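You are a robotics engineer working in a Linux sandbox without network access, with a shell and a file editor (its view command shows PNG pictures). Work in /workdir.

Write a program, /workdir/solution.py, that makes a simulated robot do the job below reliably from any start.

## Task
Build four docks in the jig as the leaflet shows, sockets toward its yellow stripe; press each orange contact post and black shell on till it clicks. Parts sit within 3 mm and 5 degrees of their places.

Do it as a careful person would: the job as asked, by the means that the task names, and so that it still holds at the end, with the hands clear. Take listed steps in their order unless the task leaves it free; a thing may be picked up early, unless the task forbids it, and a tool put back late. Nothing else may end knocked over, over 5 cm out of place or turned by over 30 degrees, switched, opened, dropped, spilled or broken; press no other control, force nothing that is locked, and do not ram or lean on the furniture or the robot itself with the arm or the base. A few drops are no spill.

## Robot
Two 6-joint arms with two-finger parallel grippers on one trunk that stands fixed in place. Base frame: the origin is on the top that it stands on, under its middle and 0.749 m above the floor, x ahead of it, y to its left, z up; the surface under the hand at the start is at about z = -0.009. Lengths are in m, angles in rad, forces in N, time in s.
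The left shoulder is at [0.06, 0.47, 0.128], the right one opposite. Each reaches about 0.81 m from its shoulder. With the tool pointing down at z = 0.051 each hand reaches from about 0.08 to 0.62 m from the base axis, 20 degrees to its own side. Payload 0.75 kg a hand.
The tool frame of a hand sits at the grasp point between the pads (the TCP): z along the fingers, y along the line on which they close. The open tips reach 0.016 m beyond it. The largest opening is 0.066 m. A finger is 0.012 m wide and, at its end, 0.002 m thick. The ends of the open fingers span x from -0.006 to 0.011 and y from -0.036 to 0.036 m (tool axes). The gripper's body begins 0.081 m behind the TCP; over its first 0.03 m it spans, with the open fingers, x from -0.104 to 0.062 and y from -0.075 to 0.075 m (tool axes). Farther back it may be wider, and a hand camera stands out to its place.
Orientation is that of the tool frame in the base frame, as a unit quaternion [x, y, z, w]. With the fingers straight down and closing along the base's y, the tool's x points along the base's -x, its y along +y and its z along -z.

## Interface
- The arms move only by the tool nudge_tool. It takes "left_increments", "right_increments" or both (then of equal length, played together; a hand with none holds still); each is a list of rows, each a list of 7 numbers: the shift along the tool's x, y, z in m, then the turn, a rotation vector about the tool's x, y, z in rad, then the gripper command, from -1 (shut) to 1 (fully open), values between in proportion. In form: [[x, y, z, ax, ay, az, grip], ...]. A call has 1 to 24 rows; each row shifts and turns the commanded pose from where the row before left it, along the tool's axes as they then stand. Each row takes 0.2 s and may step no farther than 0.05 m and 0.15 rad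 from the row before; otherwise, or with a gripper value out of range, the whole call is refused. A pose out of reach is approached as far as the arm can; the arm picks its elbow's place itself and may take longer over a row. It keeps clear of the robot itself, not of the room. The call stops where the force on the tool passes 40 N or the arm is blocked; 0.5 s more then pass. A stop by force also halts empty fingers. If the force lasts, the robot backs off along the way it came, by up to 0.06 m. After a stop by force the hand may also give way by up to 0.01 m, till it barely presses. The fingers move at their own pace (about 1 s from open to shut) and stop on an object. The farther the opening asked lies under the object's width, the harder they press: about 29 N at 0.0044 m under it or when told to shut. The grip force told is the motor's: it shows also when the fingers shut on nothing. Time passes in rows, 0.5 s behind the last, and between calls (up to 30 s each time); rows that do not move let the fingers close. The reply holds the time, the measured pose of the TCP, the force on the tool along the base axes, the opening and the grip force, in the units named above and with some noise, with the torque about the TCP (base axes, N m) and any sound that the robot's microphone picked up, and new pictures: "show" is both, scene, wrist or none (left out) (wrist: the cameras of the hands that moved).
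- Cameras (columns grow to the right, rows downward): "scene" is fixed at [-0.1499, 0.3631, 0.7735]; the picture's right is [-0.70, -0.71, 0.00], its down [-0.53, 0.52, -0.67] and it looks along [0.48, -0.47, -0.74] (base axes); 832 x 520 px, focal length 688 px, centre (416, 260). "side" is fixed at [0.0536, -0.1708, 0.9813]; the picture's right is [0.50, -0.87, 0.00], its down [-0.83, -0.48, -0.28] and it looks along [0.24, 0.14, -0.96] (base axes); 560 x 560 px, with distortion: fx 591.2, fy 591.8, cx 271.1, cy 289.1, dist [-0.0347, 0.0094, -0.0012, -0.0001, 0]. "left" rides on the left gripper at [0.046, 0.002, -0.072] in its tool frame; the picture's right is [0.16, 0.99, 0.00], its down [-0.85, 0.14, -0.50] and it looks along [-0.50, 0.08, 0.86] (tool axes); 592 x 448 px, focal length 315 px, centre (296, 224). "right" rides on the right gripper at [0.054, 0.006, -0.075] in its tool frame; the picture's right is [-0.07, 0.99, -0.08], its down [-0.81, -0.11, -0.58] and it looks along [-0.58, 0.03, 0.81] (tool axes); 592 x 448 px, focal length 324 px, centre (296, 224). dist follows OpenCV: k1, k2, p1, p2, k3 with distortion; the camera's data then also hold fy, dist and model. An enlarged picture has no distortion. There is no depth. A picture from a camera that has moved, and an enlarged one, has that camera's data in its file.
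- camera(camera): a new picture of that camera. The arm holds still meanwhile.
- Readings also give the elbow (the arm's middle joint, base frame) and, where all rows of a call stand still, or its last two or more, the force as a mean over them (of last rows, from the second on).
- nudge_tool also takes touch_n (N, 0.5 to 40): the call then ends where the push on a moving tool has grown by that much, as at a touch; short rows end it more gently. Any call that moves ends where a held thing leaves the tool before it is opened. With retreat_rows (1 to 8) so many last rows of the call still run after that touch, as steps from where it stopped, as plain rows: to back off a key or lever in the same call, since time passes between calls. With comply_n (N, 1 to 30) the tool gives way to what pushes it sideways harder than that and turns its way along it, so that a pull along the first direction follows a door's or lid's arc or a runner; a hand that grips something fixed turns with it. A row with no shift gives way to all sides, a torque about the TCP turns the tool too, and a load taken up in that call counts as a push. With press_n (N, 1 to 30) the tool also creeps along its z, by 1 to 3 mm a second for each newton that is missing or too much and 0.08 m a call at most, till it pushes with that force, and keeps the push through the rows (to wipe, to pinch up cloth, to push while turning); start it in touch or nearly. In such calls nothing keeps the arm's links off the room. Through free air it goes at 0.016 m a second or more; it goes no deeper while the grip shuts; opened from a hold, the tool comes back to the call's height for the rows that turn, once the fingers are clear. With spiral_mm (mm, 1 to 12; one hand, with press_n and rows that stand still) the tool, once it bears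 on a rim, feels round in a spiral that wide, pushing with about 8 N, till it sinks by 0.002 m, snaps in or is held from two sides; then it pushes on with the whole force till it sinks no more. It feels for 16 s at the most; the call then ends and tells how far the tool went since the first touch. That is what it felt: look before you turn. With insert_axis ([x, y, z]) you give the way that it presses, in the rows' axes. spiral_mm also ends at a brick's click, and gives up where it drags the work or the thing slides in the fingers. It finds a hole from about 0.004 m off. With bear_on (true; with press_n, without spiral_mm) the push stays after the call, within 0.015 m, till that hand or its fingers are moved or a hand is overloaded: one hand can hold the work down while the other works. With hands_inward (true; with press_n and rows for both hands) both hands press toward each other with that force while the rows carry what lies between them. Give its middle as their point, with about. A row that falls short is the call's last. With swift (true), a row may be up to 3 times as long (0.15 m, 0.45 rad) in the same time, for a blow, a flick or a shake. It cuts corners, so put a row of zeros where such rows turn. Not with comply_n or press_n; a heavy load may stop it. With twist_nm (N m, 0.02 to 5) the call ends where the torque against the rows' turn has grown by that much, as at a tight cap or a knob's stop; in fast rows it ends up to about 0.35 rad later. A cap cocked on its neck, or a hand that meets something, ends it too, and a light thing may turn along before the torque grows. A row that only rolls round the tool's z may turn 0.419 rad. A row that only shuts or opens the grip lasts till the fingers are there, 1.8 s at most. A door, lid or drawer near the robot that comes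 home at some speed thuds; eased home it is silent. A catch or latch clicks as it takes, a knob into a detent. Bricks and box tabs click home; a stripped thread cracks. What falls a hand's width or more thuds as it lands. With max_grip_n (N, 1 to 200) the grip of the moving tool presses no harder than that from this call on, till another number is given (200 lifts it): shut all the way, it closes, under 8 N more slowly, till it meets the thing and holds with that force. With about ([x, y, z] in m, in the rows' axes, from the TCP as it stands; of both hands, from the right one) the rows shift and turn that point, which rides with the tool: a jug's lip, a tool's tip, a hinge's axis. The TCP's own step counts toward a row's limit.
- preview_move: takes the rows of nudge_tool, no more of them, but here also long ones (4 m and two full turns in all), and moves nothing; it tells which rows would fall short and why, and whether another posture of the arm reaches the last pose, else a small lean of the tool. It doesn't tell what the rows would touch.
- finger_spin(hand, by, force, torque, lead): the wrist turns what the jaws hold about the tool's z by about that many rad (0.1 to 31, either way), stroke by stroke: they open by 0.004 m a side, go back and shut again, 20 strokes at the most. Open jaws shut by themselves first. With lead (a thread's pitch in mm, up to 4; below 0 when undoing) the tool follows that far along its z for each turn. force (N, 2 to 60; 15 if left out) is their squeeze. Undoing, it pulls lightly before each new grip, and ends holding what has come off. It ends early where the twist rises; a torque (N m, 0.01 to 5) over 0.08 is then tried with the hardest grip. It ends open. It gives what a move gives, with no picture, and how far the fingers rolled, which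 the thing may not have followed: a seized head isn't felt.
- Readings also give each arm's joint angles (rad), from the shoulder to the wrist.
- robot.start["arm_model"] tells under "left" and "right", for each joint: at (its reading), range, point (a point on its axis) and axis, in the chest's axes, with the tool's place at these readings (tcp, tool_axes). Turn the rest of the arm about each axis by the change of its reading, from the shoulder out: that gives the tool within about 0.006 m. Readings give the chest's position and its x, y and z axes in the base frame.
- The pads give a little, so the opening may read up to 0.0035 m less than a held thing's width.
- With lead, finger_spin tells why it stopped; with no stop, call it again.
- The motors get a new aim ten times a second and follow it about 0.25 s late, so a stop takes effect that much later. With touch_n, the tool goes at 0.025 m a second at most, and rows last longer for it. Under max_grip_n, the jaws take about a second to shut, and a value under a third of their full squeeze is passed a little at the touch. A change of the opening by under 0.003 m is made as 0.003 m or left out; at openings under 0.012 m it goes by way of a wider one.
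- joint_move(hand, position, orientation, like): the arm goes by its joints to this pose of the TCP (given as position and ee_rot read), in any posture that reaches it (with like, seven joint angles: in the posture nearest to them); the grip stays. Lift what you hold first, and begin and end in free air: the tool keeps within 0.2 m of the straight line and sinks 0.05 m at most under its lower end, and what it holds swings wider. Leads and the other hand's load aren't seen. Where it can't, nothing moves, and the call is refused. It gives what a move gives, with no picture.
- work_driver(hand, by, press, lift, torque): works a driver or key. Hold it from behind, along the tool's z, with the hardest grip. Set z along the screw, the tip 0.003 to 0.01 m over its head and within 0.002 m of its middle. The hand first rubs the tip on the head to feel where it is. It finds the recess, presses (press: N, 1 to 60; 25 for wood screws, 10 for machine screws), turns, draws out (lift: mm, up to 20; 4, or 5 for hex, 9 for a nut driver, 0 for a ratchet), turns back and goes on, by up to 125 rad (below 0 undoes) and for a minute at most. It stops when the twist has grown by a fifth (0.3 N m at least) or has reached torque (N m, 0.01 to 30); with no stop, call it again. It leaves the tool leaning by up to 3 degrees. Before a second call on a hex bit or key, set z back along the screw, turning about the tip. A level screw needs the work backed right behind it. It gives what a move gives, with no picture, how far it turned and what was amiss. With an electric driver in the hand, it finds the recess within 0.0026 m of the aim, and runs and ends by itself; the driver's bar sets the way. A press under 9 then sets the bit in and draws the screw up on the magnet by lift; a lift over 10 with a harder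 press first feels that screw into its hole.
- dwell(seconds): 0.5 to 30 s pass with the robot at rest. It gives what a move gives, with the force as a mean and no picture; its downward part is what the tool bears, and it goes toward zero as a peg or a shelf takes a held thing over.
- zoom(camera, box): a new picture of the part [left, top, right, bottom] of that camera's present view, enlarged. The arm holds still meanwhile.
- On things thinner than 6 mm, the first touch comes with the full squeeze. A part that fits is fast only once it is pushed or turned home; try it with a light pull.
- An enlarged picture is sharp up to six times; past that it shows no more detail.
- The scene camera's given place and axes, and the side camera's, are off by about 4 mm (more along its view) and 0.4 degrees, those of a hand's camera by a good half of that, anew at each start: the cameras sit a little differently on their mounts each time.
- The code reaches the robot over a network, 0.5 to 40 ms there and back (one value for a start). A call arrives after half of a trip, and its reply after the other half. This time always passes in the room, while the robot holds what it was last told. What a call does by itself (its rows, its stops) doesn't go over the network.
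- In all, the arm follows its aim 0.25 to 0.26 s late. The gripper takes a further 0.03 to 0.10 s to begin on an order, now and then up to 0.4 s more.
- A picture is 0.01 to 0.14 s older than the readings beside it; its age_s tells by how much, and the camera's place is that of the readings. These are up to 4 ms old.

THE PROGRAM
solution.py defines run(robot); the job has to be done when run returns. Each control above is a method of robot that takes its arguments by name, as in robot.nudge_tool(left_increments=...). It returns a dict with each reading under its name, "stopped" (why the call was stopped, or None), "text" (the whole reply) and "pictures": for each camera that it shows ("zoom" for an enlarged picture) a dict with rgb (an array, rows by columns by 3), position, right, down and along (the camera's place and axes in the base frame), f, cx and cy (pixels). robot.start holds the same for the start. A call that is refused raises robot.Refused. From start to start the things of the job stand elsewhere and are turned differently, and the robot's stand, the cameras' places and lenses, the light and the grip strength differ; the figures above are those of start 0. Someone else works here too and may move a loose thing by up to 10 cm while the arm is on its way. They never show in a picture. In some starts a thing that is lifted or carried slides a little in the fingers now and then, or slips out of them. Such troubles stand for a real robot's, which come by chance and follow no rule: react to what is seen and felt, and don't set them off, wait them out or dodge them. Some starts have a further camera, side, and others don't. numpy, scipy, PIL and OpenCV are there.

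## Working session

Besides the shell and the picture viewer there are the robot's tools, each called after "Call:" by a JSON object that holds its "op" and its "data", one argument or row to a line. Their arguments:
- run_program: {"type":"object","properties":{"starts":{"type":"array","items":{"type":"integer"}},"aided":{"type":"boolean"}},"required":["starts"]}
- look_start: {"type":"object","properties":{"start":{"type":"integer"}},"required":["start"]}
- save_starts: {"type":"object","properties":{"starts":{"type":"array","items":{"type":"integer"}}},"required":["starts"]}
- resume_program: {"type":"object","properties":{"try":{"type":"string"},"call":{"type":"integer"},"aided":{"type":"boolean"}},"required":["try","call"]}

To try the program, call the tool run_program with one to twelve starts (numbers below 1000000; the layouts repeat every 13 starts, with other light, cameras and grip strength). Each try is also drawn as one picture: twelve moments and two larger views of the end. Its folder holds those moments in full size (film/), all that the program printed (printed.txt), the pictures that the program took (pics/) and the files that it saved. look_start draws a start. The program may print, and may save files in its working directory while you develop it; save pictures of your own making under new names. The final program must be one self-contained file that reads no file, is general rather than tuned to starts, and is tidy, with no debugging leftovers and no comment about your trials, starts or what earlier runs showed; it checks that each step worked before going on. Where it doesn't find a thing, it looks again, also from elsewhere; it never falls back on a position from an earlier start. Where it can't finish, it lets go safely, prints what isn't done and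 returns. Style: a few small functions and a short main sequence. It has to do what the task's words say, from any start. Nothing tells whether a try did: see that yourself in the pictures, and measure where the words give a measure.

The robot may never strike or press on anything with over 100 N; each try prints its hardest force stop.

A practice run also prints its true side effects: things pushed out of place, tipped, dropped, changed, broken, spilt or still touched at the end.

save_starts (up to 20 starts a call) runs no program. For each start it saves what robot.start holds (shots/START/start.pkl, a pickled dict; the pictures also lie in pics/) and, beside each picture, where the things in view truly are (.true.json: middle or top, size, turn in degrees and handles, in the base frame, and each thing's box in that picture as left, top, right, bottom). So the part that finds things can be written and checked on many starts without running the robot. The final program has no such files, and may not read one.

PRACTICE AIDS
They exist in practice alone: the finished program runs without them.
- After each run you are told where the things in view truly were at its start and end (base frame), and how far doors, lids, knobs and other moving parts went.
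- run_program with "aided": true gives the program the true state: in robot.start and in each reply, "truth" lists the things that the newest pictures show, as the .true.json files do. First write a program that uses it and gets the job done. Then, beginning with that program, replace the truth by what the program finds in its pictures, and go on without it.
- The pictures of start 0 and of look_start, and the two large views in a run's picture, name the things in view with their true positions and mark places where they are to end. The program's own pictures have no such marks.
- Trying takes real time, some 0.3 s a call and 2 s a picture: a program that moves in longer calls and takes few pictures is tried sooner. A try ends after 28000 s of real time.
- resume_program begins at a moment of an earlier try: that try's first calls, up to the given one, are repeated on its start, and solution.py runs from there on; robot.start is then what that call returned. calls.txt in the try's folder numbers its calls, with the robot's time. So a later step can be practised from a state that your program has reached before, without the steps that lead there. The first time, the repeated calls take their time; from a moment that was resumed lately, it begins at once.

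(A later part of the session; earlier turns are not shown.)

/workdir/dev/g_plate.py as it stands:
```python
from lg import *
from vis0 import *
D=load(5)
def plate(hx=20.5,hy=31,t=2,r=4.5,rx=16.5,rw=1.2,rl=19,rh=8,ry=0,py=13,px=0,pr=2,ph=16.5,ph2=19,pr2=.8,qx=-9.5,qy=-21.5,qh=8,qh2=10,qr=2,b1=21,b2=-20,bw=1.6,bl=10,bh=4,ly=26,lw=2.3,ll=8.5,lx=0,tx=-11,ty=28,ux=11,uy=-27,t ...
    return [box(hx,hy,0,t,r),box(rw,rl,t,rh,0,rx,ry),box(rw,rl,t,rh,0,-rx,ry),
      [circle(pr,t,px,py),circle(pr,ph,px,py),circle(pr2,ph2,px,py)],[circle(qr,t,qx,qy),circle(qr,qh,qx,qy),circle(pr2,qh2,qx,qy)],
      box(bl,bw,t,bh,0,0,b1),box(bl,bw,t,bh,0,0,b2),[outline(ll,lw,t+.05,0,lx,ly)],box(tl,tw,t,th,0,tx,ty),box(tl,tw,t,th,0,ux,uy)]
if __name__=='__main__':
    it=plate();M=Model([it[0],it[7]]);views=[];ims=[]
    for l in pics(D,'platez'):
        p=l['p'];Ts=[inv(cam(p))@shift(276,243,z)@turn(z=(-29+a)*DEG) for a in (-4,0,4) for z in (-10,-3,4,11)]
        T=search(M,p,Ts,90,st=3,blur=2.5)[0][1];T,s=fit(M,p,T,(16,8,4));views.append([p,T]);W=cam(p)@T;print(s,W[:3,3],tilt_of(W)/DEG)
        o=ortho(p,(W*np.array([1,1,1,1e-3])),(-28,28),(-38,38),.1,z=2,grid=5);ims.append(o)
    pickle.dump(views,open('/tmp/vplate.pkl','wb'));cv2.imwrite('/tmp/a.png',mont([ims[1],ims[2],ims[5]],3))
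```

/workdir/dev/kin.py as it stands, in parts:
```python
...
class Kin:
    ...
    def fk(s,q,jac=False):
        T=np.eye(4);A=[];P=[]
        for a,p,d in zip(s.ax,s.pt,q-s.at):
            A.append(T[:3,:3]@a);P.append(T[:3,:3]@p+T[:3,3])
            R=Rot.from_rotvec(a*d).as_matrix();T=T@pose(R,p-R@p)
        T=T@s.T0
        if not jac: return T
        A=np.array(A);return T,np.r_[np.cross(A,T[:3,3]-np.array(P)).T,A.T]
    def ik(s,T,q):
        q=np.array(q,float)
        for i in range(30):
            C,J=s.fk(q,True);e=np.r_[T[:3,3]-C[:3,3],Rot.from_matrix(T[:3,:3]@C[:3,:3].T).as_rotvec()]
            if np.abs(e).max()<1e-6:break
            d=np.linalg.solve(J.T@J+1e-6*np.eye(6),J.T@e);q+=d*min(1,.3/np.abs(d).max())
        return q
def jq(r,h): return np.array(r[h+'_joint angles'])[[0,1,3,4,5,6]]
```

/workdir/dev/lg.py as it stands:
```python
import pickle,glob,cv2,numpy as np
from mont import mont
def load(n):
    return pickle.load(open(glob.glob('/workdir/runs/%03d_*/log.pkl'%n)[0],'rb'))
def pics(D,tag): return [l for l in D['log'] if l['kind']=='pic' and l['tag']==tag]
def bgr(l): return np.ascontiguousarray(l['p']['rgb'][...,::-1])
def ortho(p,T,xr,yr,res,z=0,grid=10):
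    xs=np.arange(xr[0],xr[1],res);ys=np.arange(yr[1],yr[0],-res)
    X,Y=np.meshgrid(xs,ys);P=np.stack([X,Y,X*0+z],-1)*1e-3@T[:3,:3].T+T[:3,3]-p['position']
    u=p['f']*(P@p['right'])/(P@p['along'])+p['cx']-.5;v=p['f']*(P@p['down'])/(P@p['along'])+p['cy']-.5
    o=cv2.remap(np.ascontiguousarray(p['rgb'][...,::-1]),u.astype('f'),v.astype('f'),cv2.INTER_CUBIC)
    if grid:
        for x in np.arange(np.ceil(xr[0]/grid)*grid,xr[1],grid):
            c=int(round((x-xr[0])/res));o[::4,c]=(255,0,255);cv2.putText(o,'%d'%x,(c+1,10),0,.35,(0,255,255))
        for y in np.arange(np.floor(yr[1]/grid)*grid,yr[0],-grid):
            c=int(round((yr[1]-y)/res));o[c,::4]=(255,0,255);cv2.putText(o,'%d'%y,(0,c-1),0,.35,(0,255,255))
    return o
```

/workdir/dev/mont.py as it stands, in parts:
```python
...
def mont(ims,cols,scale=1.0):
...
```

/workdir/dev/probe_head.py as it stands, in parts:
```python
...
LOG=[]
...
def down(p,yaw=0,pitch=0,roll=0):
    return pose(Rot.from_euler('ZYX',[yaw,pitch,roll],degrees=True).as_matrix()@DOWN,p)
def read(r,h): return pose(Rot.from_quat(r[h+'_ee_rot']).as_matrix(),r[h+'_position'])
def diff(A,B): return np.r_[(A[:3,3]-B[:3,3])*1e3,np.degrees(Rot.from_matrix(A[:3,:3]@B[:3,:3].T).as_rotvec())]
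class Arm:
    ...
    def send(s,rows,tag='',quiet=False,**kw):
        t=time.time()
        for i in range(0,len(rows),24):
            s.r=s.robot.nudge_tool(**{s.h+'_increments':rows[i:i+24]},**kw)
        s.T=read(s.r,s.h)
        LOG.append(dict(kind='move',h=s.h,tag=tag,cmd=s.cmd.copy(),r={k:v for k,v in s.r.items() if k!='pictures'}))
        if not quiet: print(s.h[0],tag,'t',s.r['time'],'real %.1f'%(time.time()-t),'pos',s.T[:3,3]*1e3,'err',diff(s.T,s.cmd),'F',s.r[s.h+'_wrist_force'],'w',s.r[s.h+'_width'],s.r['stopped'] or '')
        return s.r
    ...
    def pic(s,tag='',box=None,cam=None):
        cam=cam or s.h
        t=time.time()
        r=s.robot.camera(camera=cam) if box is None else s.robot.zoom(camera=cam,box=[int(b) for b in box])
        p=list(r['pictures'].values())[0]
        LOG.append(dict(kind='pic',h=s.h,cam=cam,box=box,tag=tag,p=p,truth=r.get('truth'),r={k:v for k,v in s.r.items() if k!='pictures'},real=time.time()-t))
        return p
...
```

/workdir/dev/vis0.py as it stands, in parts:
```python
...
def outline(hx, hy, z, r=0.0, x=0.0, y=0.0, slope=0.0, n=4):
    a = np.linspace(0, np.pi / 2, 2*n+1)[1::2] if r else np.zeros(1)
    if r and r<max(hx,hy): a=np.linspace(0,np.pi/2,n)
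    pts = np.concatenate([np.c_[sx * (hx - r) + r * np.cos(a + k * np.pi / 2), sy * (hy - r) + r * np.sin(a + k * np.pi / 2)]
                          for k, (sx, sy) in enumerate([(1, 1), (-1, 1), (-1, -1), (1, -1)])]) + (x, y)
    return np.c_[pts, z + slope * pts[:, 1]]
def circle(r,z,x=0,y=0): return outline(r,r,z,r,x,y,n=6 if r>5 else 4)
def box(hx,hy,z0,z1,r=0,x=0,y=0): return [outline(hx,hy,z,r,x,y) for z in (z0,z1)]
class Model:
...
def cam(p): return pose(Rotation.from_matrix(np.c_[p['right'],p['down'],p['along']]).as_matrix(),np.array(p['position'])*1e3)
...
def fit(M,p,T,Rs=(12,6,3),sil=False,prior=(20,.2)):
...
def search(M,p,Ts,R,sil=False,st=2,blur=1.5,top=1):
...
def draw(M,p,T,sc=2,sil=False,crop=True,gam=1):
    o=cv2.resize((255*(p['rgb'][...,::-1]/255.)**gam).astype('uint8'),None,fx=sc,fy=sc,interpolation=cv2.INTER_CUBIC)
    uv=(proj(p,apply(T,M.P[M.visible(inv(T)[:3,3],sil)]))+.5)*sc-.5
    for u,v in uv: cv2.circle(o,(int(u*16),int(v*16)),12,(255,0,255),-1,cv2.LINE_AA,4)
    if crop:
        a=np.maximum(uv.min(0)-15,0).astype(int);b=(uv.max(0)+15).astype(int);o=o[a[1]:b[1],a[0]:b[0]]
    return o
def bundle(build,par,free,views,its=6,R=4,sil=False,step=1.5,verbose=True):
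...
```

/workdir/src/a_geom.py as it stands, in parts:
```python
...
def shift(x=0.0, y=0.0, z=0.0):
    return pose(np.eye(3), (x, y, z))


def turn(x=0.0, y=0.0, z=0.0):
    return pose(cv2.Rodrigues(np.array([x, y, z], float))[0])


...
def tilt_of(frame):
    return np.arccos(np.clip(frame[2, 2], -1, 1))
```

View /tmp/a.png

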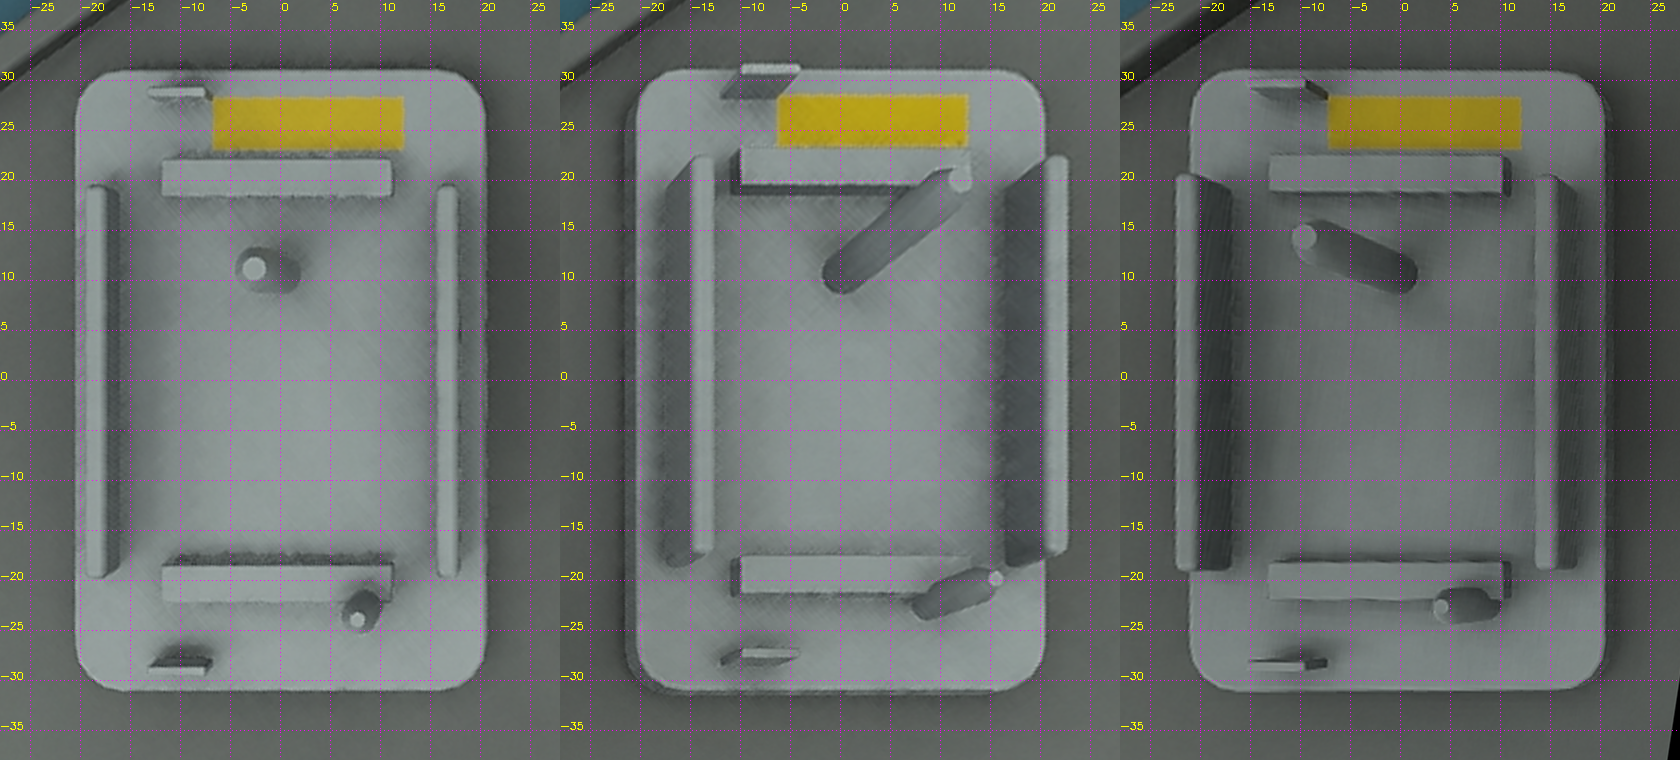

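```bash
cd /workdir/dev; cat > g2.py <<'E'
from g_plate import *
views=pickle.load(open('/tmp/vplate.pkl','rb'))
par=dict(hx=20.5,hy=31,t=2,r=5,rx=16.7,rw=1.0,rl=18.8,rh=8.5,ry=0,py=10.7,px=0,pr=2,ph=16.5,ph2=19,pr2=1,qx=8.7,qy=-22.5,qh=9,qh2=11,qr=1.8,b1=20,b2=-20,bw=1.8,bl=11,bh=3.5,ly=25.7,lw=2.6,ll=9.6,lx=3,tx=-9.5,ty=28.2,ux=-9.5,uy=-28.2,th=5.5,tl=2.7,tw=.45)
for v in views: v[1]=v[1]@shift(-.4,0,0)
free=[k for k in par if k not in('hy','px','ry','t')]
par=bundle(plate,par,free,views,8,5);par=bundle(plate,par,free+['t'],views,6,3)
M=Model(plate(**par),.8);ims=[draw(M,p,T,1.6) for p,T in views[2:3]+views[4:]]
def board(hx=14.2,hy=25.5,t=1.6): return [box(hx,hy,0,t),box(7.3,5.5,t,10,0,0,-7)]
M=Model(board());vb=[]
for l in pics(D,'postz'):
  for X in [(375,-118),(361,-51)]:
    p=l['p'];Ts=[inv(cam(p))@shift(*X,z)@turn(z=(-78+a)*DEG) for a in (-4,0,4) for z in (-4,3,10)]
    T=search(M,p,Ts,70,st=3,blur=2.5)[0][1];T,s=fit(M,p,T,(16,8,4),prior=(20,.02));vb.append([p,T]);W=cam(p)@T;print(s,W[:3,3],tilt_of(W)/DEG)
    if len(vb) in (1,3,7): ims.append(ortho(p,(W*np.array([1,1,1,1e-3])),(-25,25),(-31,31),.1,z=1.6,grid=5))
pickle.dump(vb,open('/tmp/vboard.pkl','wb'))
cv2.imwrite('/tmp/a.png',mont(ims,3))
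E
python3 g2.py
```

```text
hx=20.51(0.02), r=4.65(0.07), rx=16.95(0.02), rw=0.96(0.01), rl=18.80(0.03), rh=7.82(0.04), py=10.54(0.04), pr=2.07(0.02), ph=16.12(0.21), ph2=18.43(0.15), pr2=0.91(0.04), qx=8.58(0.04), qy=-22.36(0.04), qh=8.70(0.31), qh2=11.48(0.16), qr=1.72(0.03), b1=20.06(0.03), b2=-20.02(0.02), bw=1.77(0.01), bl=11.25(0.03), bh=4.18(0.06), ly=25.66(0.03), lw=2.59(0.02), ll=9.47(0.05), lx=2.86(0.05), tx=-9.51(0.05), ty=28.24(0.04), ux=-9.47(0.05), uy=-28.22(0.03), th=6.09(0.09), tl=2.80(0.04), tw=0.35(0.02) [0.86 0.86 0.82 0.81 0.85 0.81]
hx=20.50(0.02), r=4.59(0.07), rx=16.96(0.02), rw=0.95(0.01), rl=18.82(0.03), rh=8.23(0.07), py=10.55(0.04), pr=2.08(0.02), ph=16.54(0.21), ph2=18.83(0.16), pr2=0.94(0.04), qx=8.59(0.04), qy=-22.38(0.04), qh=9.15(0.31), qh2=12.05(0.17), qr=1.73(0.03), b1=20.06(0.03), b2=-20.04(0.02), bw=1.77(0.01), bl=11.27(0.03), bh=4.63(0.08), ly=25.68(0.03), lw=2.57(0.02), ll=9.47(0.05), lx=2.86(0.05), tx=-9.54(0.05), ty=28.26(0.04), ux=-9.51(0.05), uy=-28.24(0.03), th=6.60(0.11), tl=2.80(0.04), tw=0.37(0.02), t=2.50(0.07) [0.86 0.86 0.86 0.82 0.86 0.85]
0.6113119022194805 [ 378.34333143 -123.85091965    1.67888564] 1.1223005069565277
0.7343286937602386 [364.73234113 -55.30098245  -4.16235115] 0.5399883969839451
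0.785346076605379 [ 377.66058526 -123.62408439   -2.43501604] 1.716765647054551
0.777949210127409 [362.70448624 -54.88174717  -5.33558463] 1.1127482874234258
0.7041875643294563 [ 379.88163596 -120.73375695    4.88830547] 1.7889674918672624
0.6957499695209651 [366.17030316 -53.07232314   1.6175712 ] 1.3532005489123997
0.8613955851997013 [ 372.03118669 -118.07794151   -3.30947941] 0.5604645495484155
0.8348587864102953 [356.02654431 -47.72980683  -6.37297178] 0.6473491698448858
```

View /tmp/a.png

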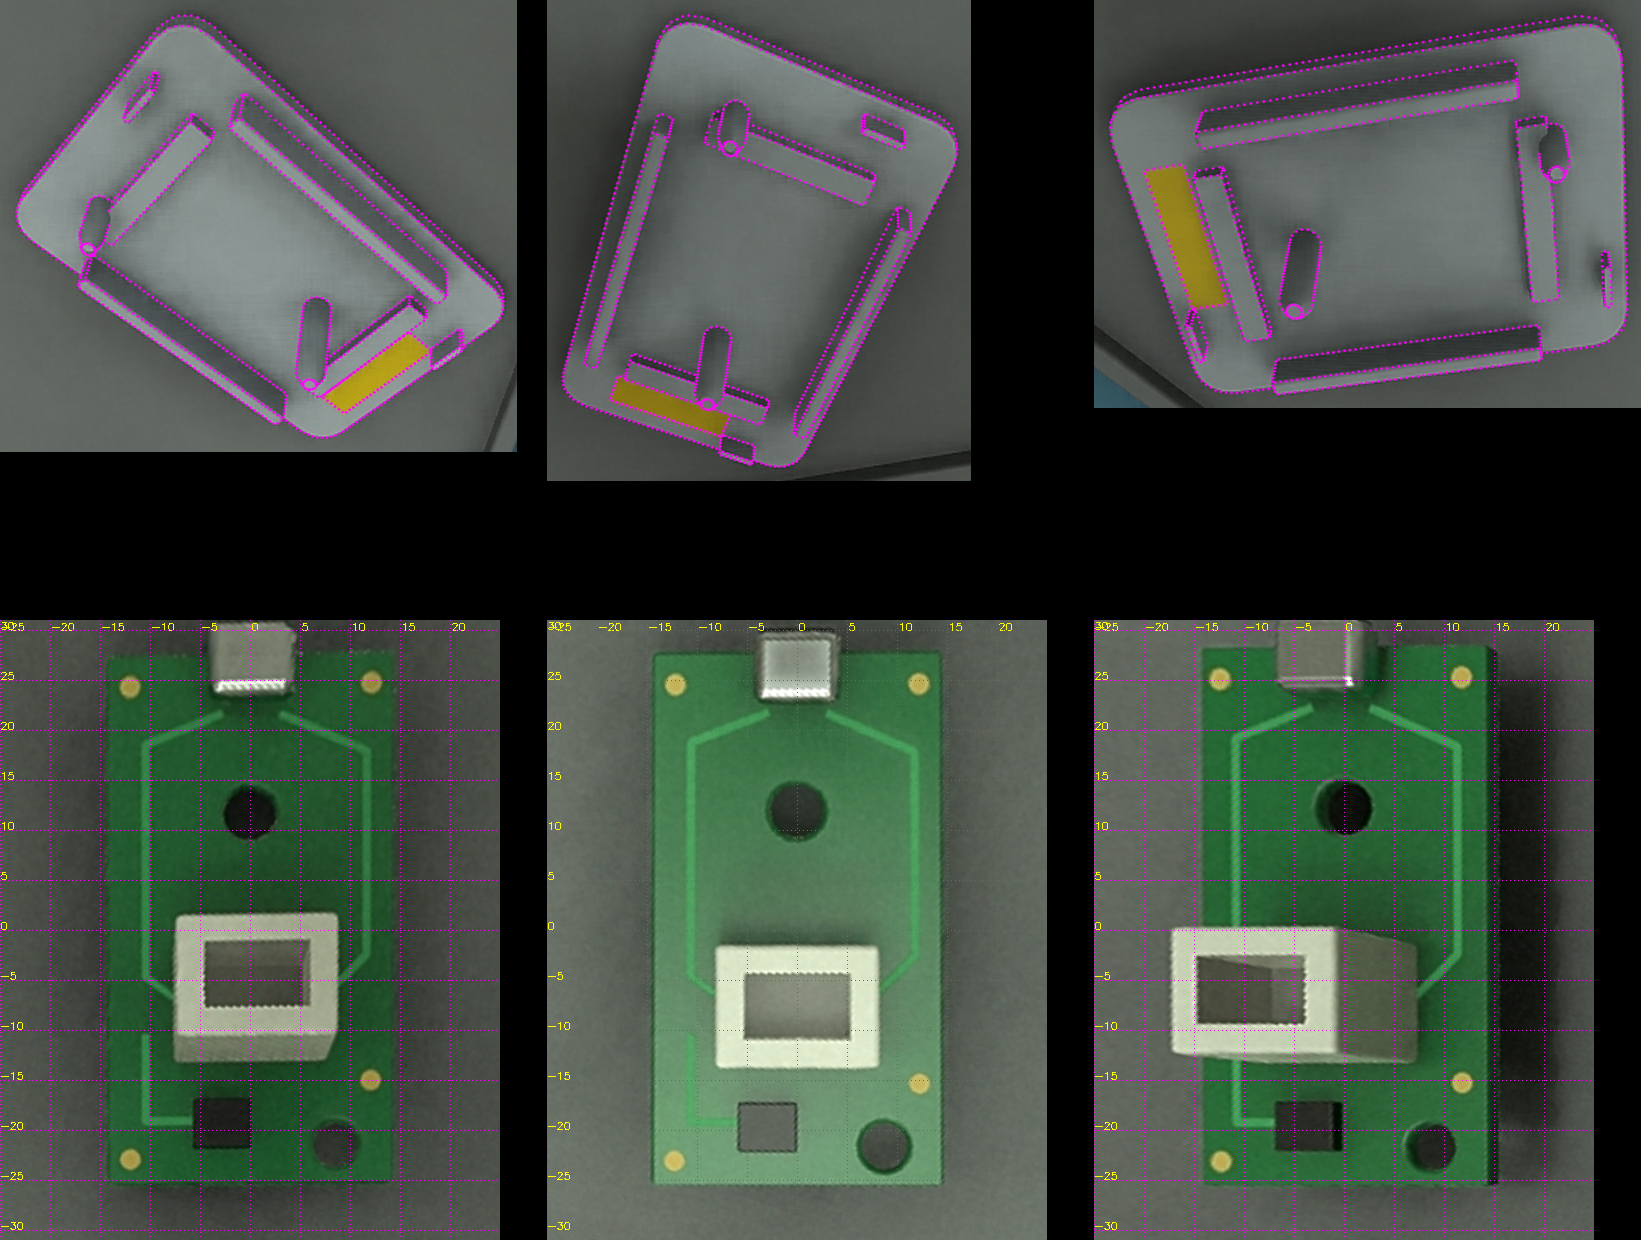

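```bash
cd /workdir/dev; cat > g3.py <<'E'
from g_plate import *
vb=pickle.load(open('/tmp/vboard.pkl','rb'))
def board(hx,hy,t,sx,sy,sc,sh,ix,iy,py,pr,qx,qy,qr,ux,uy,uc,uh,cx,cy,ca,cb,ch,dx,dy,dy2,dr):
    return [box(hx,hy,0,t),box(sx,sy,t,sh,0,0,sc),[outline(ix,iy,sh+.02,0,0,sc)],[circle(pr,t+.02,0,py)],[circle(qr,t+.02,qx,qy)],box(ux,uy,t,uh,0,0,uc),box(ca,cb,t,ch,0,cx,cy)]+[[circle(dr,t+.02,x,y)] for x,y in((dx,dy),(-dx,dy),(-dx,-dy),(dx,dy2))]
par=dict(hx=14.2,hy=26,t=1.6,sx=7.5,sy=5.6,sc=-8.5,sh=10,ix=5,iy=3.1,py=10.55,pr=2.7,qx=8.6,qy=-22.4,qr=2.4,ux=3.9,uy=3.2,uc=24.8,uh=4.5,cx=-2.8,cy=-20.4,ca=2.8,cb=2.4,ch=2.6,dx=12,dy=23.5,dy2=-16.2,dr=1)
M=Model(board(**par))
for v in vb: v[1]=fit(M,v[0],v[1]@shift(0,1.1,0),(8,5,3))[0]
par=bundle(board,par,[k for k in par if k!='hy'],vb,8,4)
M=Model(board(**par),.8);ims=[draw(M,p,T,1.4) for p,T in vb[4:7:2]]
def post(hx,hy,z1,z2,sx,sy,sx0,sy0,zc,px,pr,z3):
    return [box(hx,hy,z1,z2),box(sx,sy,0,z1),[circle(pr,z2,px),circle(pr,z3,px)],[circle(pr,z2,-px),circle(pr,z3,-px)]]
par=dict(hx=6.6,hy=4.25,z1=7.5,z2=26,sx=4.8,sy=3,sx0=4.3,sy0=2.5,zc=1,px=3,pr=.6,z3=32)
M=Model(post(**par));vp=[]
D3=[json.load(open(f'../runs/003_start0/pics/0{k}_zoom.json'))|{'rgb':cv2.imread(f'../runs/003_start0/pics/0{k}_zoom.png')[...,::-1].copy()} for k in (12,13,14,16,17,18)] if (json:=__import__('json')) else 0
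for p in [l['p'] for l in pics(D,'postz')+pics(D,'shellz')]+[D3[1],D3[4]]:
    a=p['rgb'].astype(int);m=((a[...,0]>1.7*a[...,1])&(a[...,0]>60)).astype('uint8');n,lab,stt,cen=cv2.connectedComponentsWithStats(m)
    for k in range(1,n):
        x,y,w,h,A=stt[k]
        if A<2500 or min(x,y)<15 or x+w>m.shape[1]-15 or y+h>m.shape[0]-15: continue
        C=cam(p);ray=C[:3,:3]@np.r_[(cen[k]-(p['cx'],p['cy']))/p['f'],1];Ts=[]
        for z,R in((-3,turn(x=np.pi/2)),(9,np.eye(4))):
            X=C[:3,3]+ray*(z-C[2,3])/ray[2];Ts+=[inv(C)@shift(*X)@turn(z=a*DEG)@R@shift(z=-14) for a in range(0,360,8)]
        T,s=max([fit(M,p,T,(10,5,3),prior=(10,.05)) for _,T in search(M,p,Ts,10,blur=2.5,top=4)],key=lambda r:r[1])
        if s>.62: vp.append([p,T])
par=bundle(post,par,['hx','hy','z1','z2','sx','sy','px','pr'],vp,8,4)
M=Model(post(**par),.8);ims+=[draw(M,p,T,2.4) for p,T in vp[:4]]
cv2.imwrite('/tmp/a.png',mont(ims,3))
def ring(r,h,ri): return [[circle(r,0),circle(r,h)],[circle(ri,h+.02)]]
par=dict(r=9.05,h=7.6,ri=2.6);M=Model(ring(**par));vr=[]
for p in (D3[2],D3[5]):
    for X in ([330,122,-3.5],[342,61,0],[333,29,-3.5],[355,-9,-3.5]):
        vr.append([p,fit(M,p,search(M,p,[inv(cam(p))@shift(*X)],60)[0][1],prior=(10,.02))[0]])
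bundle(ring,par,['h','ri'],vr)
def jig(hx,hy,y0,h,pitch,ax,ay,aw,al,ey,ew,el,lh,sy,sw,sl):
    it=[box(hx,hy,-h,0,0,0,y0),[outline(sl,sw,.05,0,0,sy)]]
    for n in (-1.5,-.5,.5,1.5):
        it+=[box(aw,al,0,lh,0,n*pitch+a*ax,b*ay) for a in(-1,1) for b in(-1,1)]+[box(el,ew,0,lh,0,n*pitch,b*ey) for b in(-1,1)]
    return it
par=dict(hx=145.5,hy=48,y0=1,h=11,pitch=70,ax=23.8,ay=20.3,aw=2.5,al=5,ey=34.3,ew=2.5,el=11,lh=2,sy=43.8,sw=5,sl=141.5)
M=Model(jig(**par),3);vj=[]
for l in pics(D,'jig'):
    p=l['p']
    if l['cam']=='right': W=shift(207,-47,6)@turn(z=-78*DEG)
    elif l['cam']=='left': continue
    else: W=shift(268,-58,8)@turn(z=-83*DEG)
    T=search(M,p,[inv(cam(p))@shift(z=z)@W@turn(z=a*DEG) for z in(-8,0,8) for a in(-2,0,2)],40,blur=2)[0][1];T,s=fit(M,p,T,(12,8,5,3))
    if s>.55: vj.append([p,T])
par=bundle(jig,par,[k for k in par if k!='pitch'],vj,6,4,step=3)
pickle.dump(vj,open('/tmp/vjig.pkl','wb'))
for p,T in vj: W=cam(p)@T;print(W[:3,3].round(1),Rotation.from_matrix(W[:3,:3]).as_euler('zyx',True).round(2))
E
time python3 g3.py
```

```text
hx=14.11(0.02), t=1.31(0.04), sx=7.53(0.02), sy=5.64(0.02), sc=-8.41(0.04), sh=9.77(0.05), ix=5.00(0.04), iy=3.08(0.03), py=10.52(0.05), pr=2.78(0.03), qx=8.61(0.05), qy=-22.32(0.05), qr=2.47(0.03), ux=3.61(0.03), uy=2.84(0.03), uc=24.86(0.05), uh=4.08(0.07), cx=-2.88(0.04), cy=-20.31(0.04), ca=2.83(0.03), cb=2.38(0.03), ch=2.36(0.07), dx=11.94(0.04), dy=23.26(0.05), dy2=-16.03(0.07), dr=0.97(0.03) [0.86 0.84 0.85 0.82 0.87 0.81 0.86 0.87]
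hx=6.54(0.03), hy=4.09(0.04), z1=7.21(0.05), z2=25.87(0.09), sx=4.60(0.04), sy=2.67(0.05), px=3.07(0.04), pr=0.34(0.03) [0.9  0.88 0.89 0.89 0.77 0.87 0.88 0.77 0.94 0.91]
h=7.78(0.11), ri=2.64(0.04) [0.93 0.95 0.91 0.94 0.94 0.95 0.92 0.9 ]
hx=145.67(0.03), hy=48.47(0.03), y0=1.54(0.02), h=11.46(0.08), ax=23.84(0.01), ay=20.35(0.02), aw=2.58(0.01), al=5.03(0.01), ey=34.26(0.02), ew=2.58(0.01), el=11.18(0.02), lh=2.20(0.04), sy=44.69(0.03), sw=5.33(0.01), sl=141.88(0.07) [0.95 0.9  0.91 0.9  0.92 0.93 0.93 0.95 0.91 0.94 0.86 0.93 0.85 0.94
 0.87 0.86 0.94 0.81 0.96 0.95 0.86]
[270.3 -51.9  15.6] [-82.89   0.22   0.09]
[271.2 -52.8  14. ] [-82.99   0.14  -0.17]
[271.4 -53.   13.6] [-82.94   0.17  -0.  ]
[267.3 -58.5   9.4] [-83.13  -0.23  -0.52]
[267.2 -59.   10.1] [-83.03   0.61  -0.18]
[267.1 -58.4  10.2] [-83.04   0.83  -0.16]
[204.  -55.9   3.7] [-76.47  -3.58  -1.8 ]
[204.7 -57.    5.7] [-76.47  -1.13  -1.72]
[204.1 -55.4   5.9] [-76.21  -0.84  -1.84]
[207.1 -55.    9.5] [-76.29  -1.76  -0.93]
[206.3 -55.4   2.2] [-76.59  -6.22  -2.08]
[205.7 -56.1   7.8] [-76.58   1.32  -1.95]
[205.3 -55.    7. ] [-76.36  -1.23  -1.95]
[207.4 -54.1  11.4] [-76.5   -1.52  -0.94]
[207.3 -54.6   5. ] [-76.41  -8.14  -1.23]
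[207.3 -54.9  12.4] [-76.75   5.28  -3.21]
[206.5 -54.    8.6] [-76.5   -0.1   -1.81]
[208.5 -53.3  12. ] [-76.82  -1.71  -1.  ]
[208.4 -54.2   5.5] [-76.7   -4.4    0.08]
[204.7 -57.3   8.4] [-77.3    2.17  -3.02]
[208.  -51.2  -3.1] [-76.34  -8.2    3.78]
real	0m6.823s
user	0m6.506s
sys	0m0.483s
```

View /tmp/a.png

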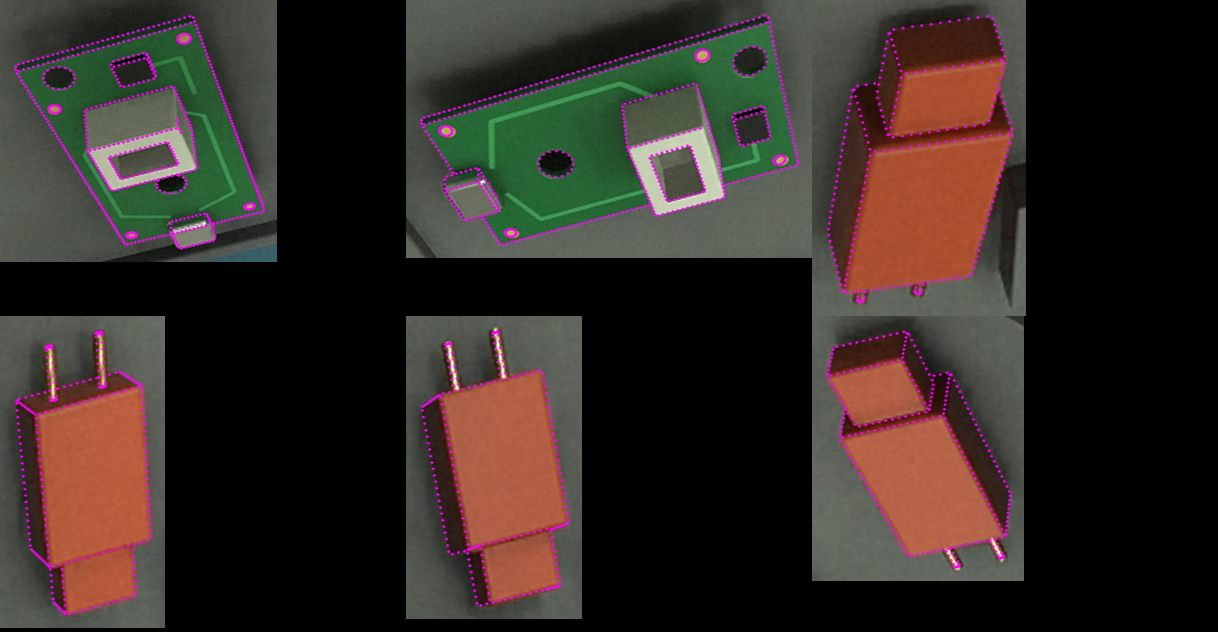

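```bash
cd /workdir; (cat dev/probe_head.py; sed 1,3d dev/kin.py; cat <<'E'
def goq(A,K,q,tag,**kw):
    n=int(np.ceil(max(np.abs(q-A.q).max()/.06,np.abs(q-A.q)[:3].max()/.04,1)))
    rows=[]
    for i in range(1,n+1): rows+=A.rows(K.fk(A.q+(q-A.q)*i/n),.045)
    A.q=q;r=A.send(rows,tag,True,**kw);LOG[-1]['qc']=q.copy()
    if r['stopped'] or 'reach' in r['text']: print(r['text']);raise RuntimeError
def main(robot):
    rng=np.random.default_rng(0)
    B=[t for t in robot.start['truth'] if t['name']=='circuit board']
    yaw=np.median([t['yaw'] for t in B]);a=np.radians(yaw);ex=np.array([np.cos(a),np.sin(a),0]);ey=np.array([-np.sin(a),np.cos(a),0])
    c=np.mean([t['centre'] for t in B],0)-.153*ey
    LOG.append(dict(kind='jig',c=c,yaw=yaw))
    arms={h:Arm(robot,h) for h in('left','right')};Ks={h:Kin(robot.start,h) for h in arms}
    for h,A in arms.items():
        K=Ks[h];A.q=K.at.copy();sg=1 if h=='left' else -1
        goq(A,K,K.ik(down([.25,sg*.35,.25]),A.q),'park')
    for h,A in arms.items():
        K=Ks[h];sg=1 if h=='left' else -1;park=A.q.copy()
        def solve(T):
            best=None
            for w in (-2,0,2):
                q=K.ik(T,np.r_[K.at[:5],w])
                if np.abs(diff(K.fk(q),T)).max()<.01 and (q>K.range[:,0]+.1).all() and (q<K.range[:,1]-.1).all() and q[2]>.4: return q
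        qs=[]
        while len(qs)<45:
            wide=len(qs)>25
            q=solve(down(c-sg*ex*rng.uniform(-.06,.13)+ey*rng.uniform(-.04,.04)+[0,0,rng.uniform(.09,.17)],rng.uniform(-180,180) if wide else rng.uniform(-30,30),rng.uniform(-15,15),rng.uniform(-10,10)))
            if q is not None: qs.append(q)
        for q in sorted(qs,key=lambda q:q[5]): goq(A,K,q,'rand');A.pic('rand')
        q0=solve(down(c-sg*ex*.07+[0,0,.075],yaw+90));goq(A,K,q0,'fine');A.pic('fine')
        amp=np.array([8,40,22,14,16,14])*1e-3
        for k in list(range(1,9))+list(range(7,-9,-1))+list(range(-7,9)):
            goq(A,K,q0+amp*k/8*[1,1,-1,1,1,1]+[0,-.01,0,0,0,0],'fine');A.pic('fine')
        T=K.fk(q0);T[2,3]+=.03
        r=robot.joint_move(hand=h,position=T[:3,3].tolist(),orientation=Rot.from_matrix(T[:3,:3]).as_quat().tolist())
        A.cmd=T;A.q=K.ik(T,q0);print('jm',r['time']-A.r['time'],diff(read(r,h),T),(A.q-jq(r,h))*1e3,r['text'][-150:])
        A.shift([0,0,0]);A.shift([0,0,-.03]);A.q=q0
        goq(A,K,park,'park')
E
) > solution.py
```

```text
(no output)
```

Call:
{"op": "run_program", "data": {
  "starts": [0,5,8],
  "aided": true
}}

```text
start 0: the program ran to its end; ended at 360 s after 364 calls; force stops 0; side effects: none; picture: runs/006_start0/film.png
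truly, at the start (base frame, m): base plate middle [0.25, 0.165, 0.006], turned -108.0 degrees; circuit board middle [0.41, 0.063, 0.008], turned -83.0 degrees; ring weight middle [0.33, 0.122, 0.0], turned -154.0 degrees; base plate middle [0.276, 0.243, 0.006], turned -29.0 degrees; circuit board middle [0.418, -0.005, 0.008], turned -83.0 degrees; ring weight middle [0.342, 0.061, 0.004], turned -83.0 degrees; base plate middle [0.354, 0.167, 0.006], turned -109.0 degrees; circuit board middle [0.426, -0.073, 0.008], turned -83.0 degrees; ring weight middle [0.333, 0.029, 0.0], turned -47.0 degrees; base plate middle [0.369, 0.239, 0.006], turned -66.0 degrees; circuit board middle [0.435, -0.141, 0.008], turned -83.0 degrees; ring weight middle [0.355, -0.009, 0.0], turned -35.0 degrees; contact post middle [0.354, -0.09, 0.013], turned 96.0 degrees; dock shell middle [0.315, -0.267, 0.017], turned -49.0 degrees; contact post middle [0.38, -0.126, 0.001], turned 176.0 degrees; dock shell middle [0.302, -0.343, 0.017], turned 90.0 degrees
truly, at the end (base frame, m): base plate middle [0.25, 0.165, 0.006], turned -108.0 degrees; circuit board middle [0.41, 0.063, 0.008], turned -83.0 degrees; ring weight middle [0.33, 0.122, 0.0], turned -154.0 degrees; base plate middle [0.276, 0.243, 0.006], turned -29.0 degrees; circuit board middle [0.418, -0.005, 0.008], turned -83.0 degrees; ring weight middle [0.342, 0.061, 0.004], turned -83.0 degrees; base plate middle [0.354, 0.167, 0.006], turned -109.0 degrees; circuit board middle [0.426, -0.073, 0.008], turned -83.0 degrees; ring weight middle [0.333, 0.029, 0.0], turned -47.0 degrees; base plate middle [0.369, 0.239, 0.006], turned -66.0 degrees; circuit board middle [0.435, -0.141, 0.008], turned -83.0 degrees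; ring weight middle [0.355, -0.009, 0.0], turned -35.0 degrees; contact post middle [0.354, -0.09, 0.013], turned 96.0 degrees; dock shell middle [0.315, -0.267, 0.017], turned -49.0 degrees; contact post middle [0.38, -0.126, 0.001], turned 176.0 degrees; dock shell middle [0.302, -0.343, 0.017], turned 90.0 degrees
jm 0.9000000000000057 [ -2.66   2.67 -24.3    2.68   1.2    0.11] [ -1.35 -42.58  -9.47  -2.22   1.95  -4.03]  0.553]
right_elbow: [-0.0001, -0.5079, 0.4248]
chest position: [-0.0, -0.0001, 0.128]
chest axes: [[1.0, 0.0, 0.0], [0.0, 1.0, 0.0], [0.0, 0.0, 1.0]]
l  t 178.7 real 0.5 pos [259.3  14.7  89.5] err [ -2.56   2.87 -23.5    2.8    1.2   -0.12] F [-0.8, 1.8, -3.0] w 0.066 
l  t 179.4 real 0.5 pos [260.5  11.4  76.9] err [-1.36 -0.43 -6.1   1.    0.52 -0.12] F [2.2, -3.1, 1.4] w 0.066 
jm 0.7999999999999545 [ -3.72  -2.68 -19.2   -2.16   1.48  -0.23] [ -2.6  -37.2  -13.96  -1.45   6.24  -7.73] 1, 0.887]
right_elbow: [0.1311, -0.358, 0.4031]
chest position: [-0.0, -0.0001, 0.128]
chest axes: [[1.0, 0.0, 0.0], [0.0, 1.0, 0.0], [0.0, 0.0, 1.0]]
r  t 354.6 real 0.5 pos [ 275.6 -130.    94.4] err [ -3.32  -2.88 -18.6   -2.16   1.48  -0.23] F [0.1, 0.1, -2.8] w 0.066 
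r  t 355.4 real 0.5 pos [ 277.9 -127.7   82.8] err [-1.02 -0.58 -0.2  -0.36  0.21 -0.23] F [0.0, 1.5, 2.1] w 0.066

start 5: the program ran to its end; ended at 353 s after 362 calls; force stops 0; side effects: none; picture: runs/006_start5/film.png
truly, at the start (base frame, m): base plate middle [0.269, 0.197, 0.012], turned -88.0 degrees; circuit board middle [0.416, 0.105, 0.015], turned -83.0 degrees; ring weight middle [0.355, 0.141, 0.006], turned 121.0 degrees; base plate middle [0.253, 0.277, 0.012], turned -112.0 degrees; circuit board middle [0.426, 0.034, 0.015], turned -83.0 degrees; ring weight middle [0.332, 0.12, 0.006], turned 108.0 degrees; base plate middle [0.38, 0.203, 0.012], turned -134.0 degrees; circuit board middle [0.435, -0.037, 0.015], turned -83.0 degrees; ring weight middle [0.352, 0.057, 0.01], turned -83.0 degrees; base plate middle [0.331, 0.3, 0.012], turned -57.0 degrees; circuit board middle [0.444, -0.108, 0.015], turned -83.0 degrees; ring weight middle [0.357, 0.011, 0.01], turned -83.0 degrees; contact post middle [0.383, -0.021, 0.007], turned 8.0 degrees; dock shell middle [0.304, -0.254, 0.024], turned 85.0 degrees; contact post middle [0.405, -0.155, 0.007], turned -154.0 degrees; dock shell middle [0.37, -0.319, 0.024], turned -119.0 degrees
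truly, at the end (base frame, m): base plate middle [0.269, 0.197, 0.012], turned -88.0 degrees; circuit board middle [0.416, 0.105, 0.015], turned -83.0 degrees; ring weight middle [0.355, 0.141, 0.006], turned 121.0 degrees; base plate middle [0.253, 0.277, 0.012], turned -112.0 degrees; circuit board middle [0.426, 0.034, 0.015], turned -83.0 degrees; ring weight middle [0.332, 0.12, 0.006], turned 108.0 degrees; base plate middle [0.38, 0.203, 0.012], turned -134.0 degrees; circuit board middle [0.435, -0.037, 0.015], turned -83.0 degrees; ring weight middle [0.352, 0.057, 0.01], turned -83.0 degrees; base plate middle [0.331, 0.3, 0.012], turned -57.0 degrees; circuit board middle [0.444, -0.108, 0.015], turned -83.0 degrees; ring weight middle [0.357, 0.011, 0.01], turned -83.0 degrees; contact post middle [0.383, -0.021, 0.007], turned 8.0 degrees; dock shell middle [0.304, -0.254, 0.024], turned 85.0 degrees; contact post middle [0.405, -0.155, 0.007], turned -154.0 degrees; dock shell middle [0.37, -0.319, 0.024], turned -119.0 degrees
jm 0.799999999999983 [ -2.96   2.17 -22.6    2.32   1.52   0.22] [ -0.3  -40.34 -12.61  -6.16   4.84  -3.  ] 58, 0.553]
right_elbow: [-0.0009, -0.508, 0.425]
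chest position: [-0.0, 0.0001, 0.128]
chest axes: [[1.0, 0.0, 0.0], [0.0, 1.0, 0.0], [0.0, 0.0, 1.0]]
l  t 175.3 real 0.5 pos [266.9  51.6  97.8] err [ -2.96   2.27 -22.2    2.43   1.53   0.11] F [-0.1, 0.8, -2.8] w 0.066 
l  t 176.0 real 0.5 pos [267.9  50.3  83.5] err [-1.96  0.97 -6.5   0.87  0.86  0.22] F [1.3, -2.0, 2.3] w 0.066 
jm 0.7999999999999545 [ -3.22  -2.28 -22.5   -2.39   1.46  -0.12] [ -4.25 -40.37 -16.08   0.66   7.59  -6.33] 6, 0.916]
right_elbow: [0.1432, -0.3301, 0.3868]
chest position: [-0.0, 0.0001, 0.128]
chest axes: [[1.0, 0.0, 0.0], [0.0, 1.0, 0.0], [0.0, 0.0, 1.0]]
r  t 347.7 real 0.5 pos [284.  -91.7  98.7] err [ -2.92  -2.08 -21.3   -2.38   1.35  -0.12] F [0.0, 0.8, -2.5] w 0.066 
r  t 348.4 real 0.5 pos [285.5 -90.   86.2] err [-1.42 -0.38 -3.8  -0.71  0.42 -0.23] F [0.2, 1.8, 1.0] w 0.066

start 8: the program ran to its end; ended at 349 s after 365 calls; force stops 0; side effects: none; picture: runs/006_start8/film.png
truly, at the start (base frame, m): base plate middle [0.295, 0.168, 0.015], turned 142.0 degrees; circuit board middle [0.426, 0.04, 0.017], turned -97.0 degrees; ring weight middle [0.364, 0.098, 0.013], turned -97.0 degrees; base plate middle [0.333, 0.24, 0.015], turned 175.0 degrees; circuit board middle [0.418, -0.03, 0.017], turned -97.0 degrees; ring weight middle [0.369, 0.04, 0.009], turned 151.0 degrees; base plate middle [0.383, 0.15, 0.015], turned -70.0 degrees; circuit board middle [0.41, -0.099, 0.017], turned -97.0 degrees; ring weight middle [0.344, 0.024, 0.009], turned -62.0 degrees; base plate middle [0.432, 0.23, 0.015], turned -48.0 degrees; circuit board middle [0.402, -0.168, 0.017], turned -97.0 degrees; ring weight middle [0.349, -0.035, 0.013], turned -97.0 degrees; contact post middle [0.359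, -0.074, 0.01], turned -141.0 degrees; dock shell middle [0.245, -0.263, 0.026], turned 151.0 degrees; contact post middle [0.327, -0.132, 0.021], turned 71.0 degrees; dock shell middle [0.223, -0.354, 0.026], turned 78.0 degrees
truly, at the end (base frame, m): base plate middle [0.295, 0.168, 0.015], turned 142.0 degrees; circuit board middle [0.426, 0.04, 0.017], turned -97.0 degrees; ring weight middle [0.364, 0.098, 0.013], turned -97.0 degrees; base plate middle [0.333, 0.24, 0.015], turned 175.0 degrees; circuit board middle [0.418, -0.03, 0.017], turned -97.0 degrees; ring weight middle [0.369, 0.04, 0.009], turned 151.0 degrees; base plate middle [0.383, 0.15, 0.015], turned -70.0 degrees; circuit board middle [0.41, -0.099, 0.017], turned -97.0 degrees; ring weight middle [0.344, 0.024, 0.009], turned -62.0 degrees; base plate middle [0.432, 0.23, 0.015], turned -48.0 degrees; circuit board middle [0.402, -0.168, 0.017], turned -97.0 degrees; ring weight middle [0.349, -0.035, 0.013], turned -97.0 degrees; contact post middle [0.359, -0.074, 0.01], turned -141.0 degrees; dock shell middle [0.245, -0.263, 0.026], turned 151.0 degrees; contact post middle [0.327, -0.132, 0.021], turned 71.0 degrees; dock shell middle [0.223, -0.354, 0.026], turned 78.0 degrees
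jm 0.799999999999983 [ -3.37   2.33 -23.7    2.5    1.45   0.23] [ -1.36 -38.42 -14.54  -4.37   5.05  -5.45] 53, 0.557]
right_elbow: [-0.0001, -0.5081, 0.4251]
chest position: [0.0, -0.0, 0.1281]
chest axes: [[1.0, 0.0, 0.0], [0.0, 1.0, 0.0], [0.0, 0.0, 1.0]]
l  t 172.9 real 0.4 pos [267.5  26.   99. ] err [ -3.17   2.13 -23.     2.5    1.45   0.23] F [-1.7, 2.3, -2.6] w 0.0659 
l  t 173.6 real 0.5 pos [269.8  23.2  86.7] err [-0.87 -0.67 -5.3   0.84  0.64  0.23] F [1.3, -3.5, 0.9] w 0.0659 
jm 0.8000000000000114 [ -3.41  -2.62 -19.8   -2.09   1.51  -0.34] [ -1.87 -36.9  -17.22  -4.17   9.12  -4.82] .262, 1.197]
right_elbow: [0.1209, -0.3571, 0.406]
chest position: [0.0, -0.0, 0.1281]
chest axes: [[1.0, 0.0, 0.0], [0.0, 1.0, 0.0], [0.0, 0.0, 1.0]]
r  t 344.5 real 0.5 pos [ 250.6 -117.9  102.6] err [ -3.01  -2.82 -19.4   -2.2    1.51  -0.22] F [0.2, -0.4, -3.4] w 0.0659 
r  t 345.2 real 0.5 pos [ 252.4 -114.8   91. ] err [-1.21  0.28 -1.   -0.21  0.36 -0.34] F [1.0, 1.0, 2.0] w 0.0659
```

```bash
cd /workdir; ls runs
```

```text
002_start0
003_start0
004_start0
005_start0
006_start0
006_start5
006_start8
```

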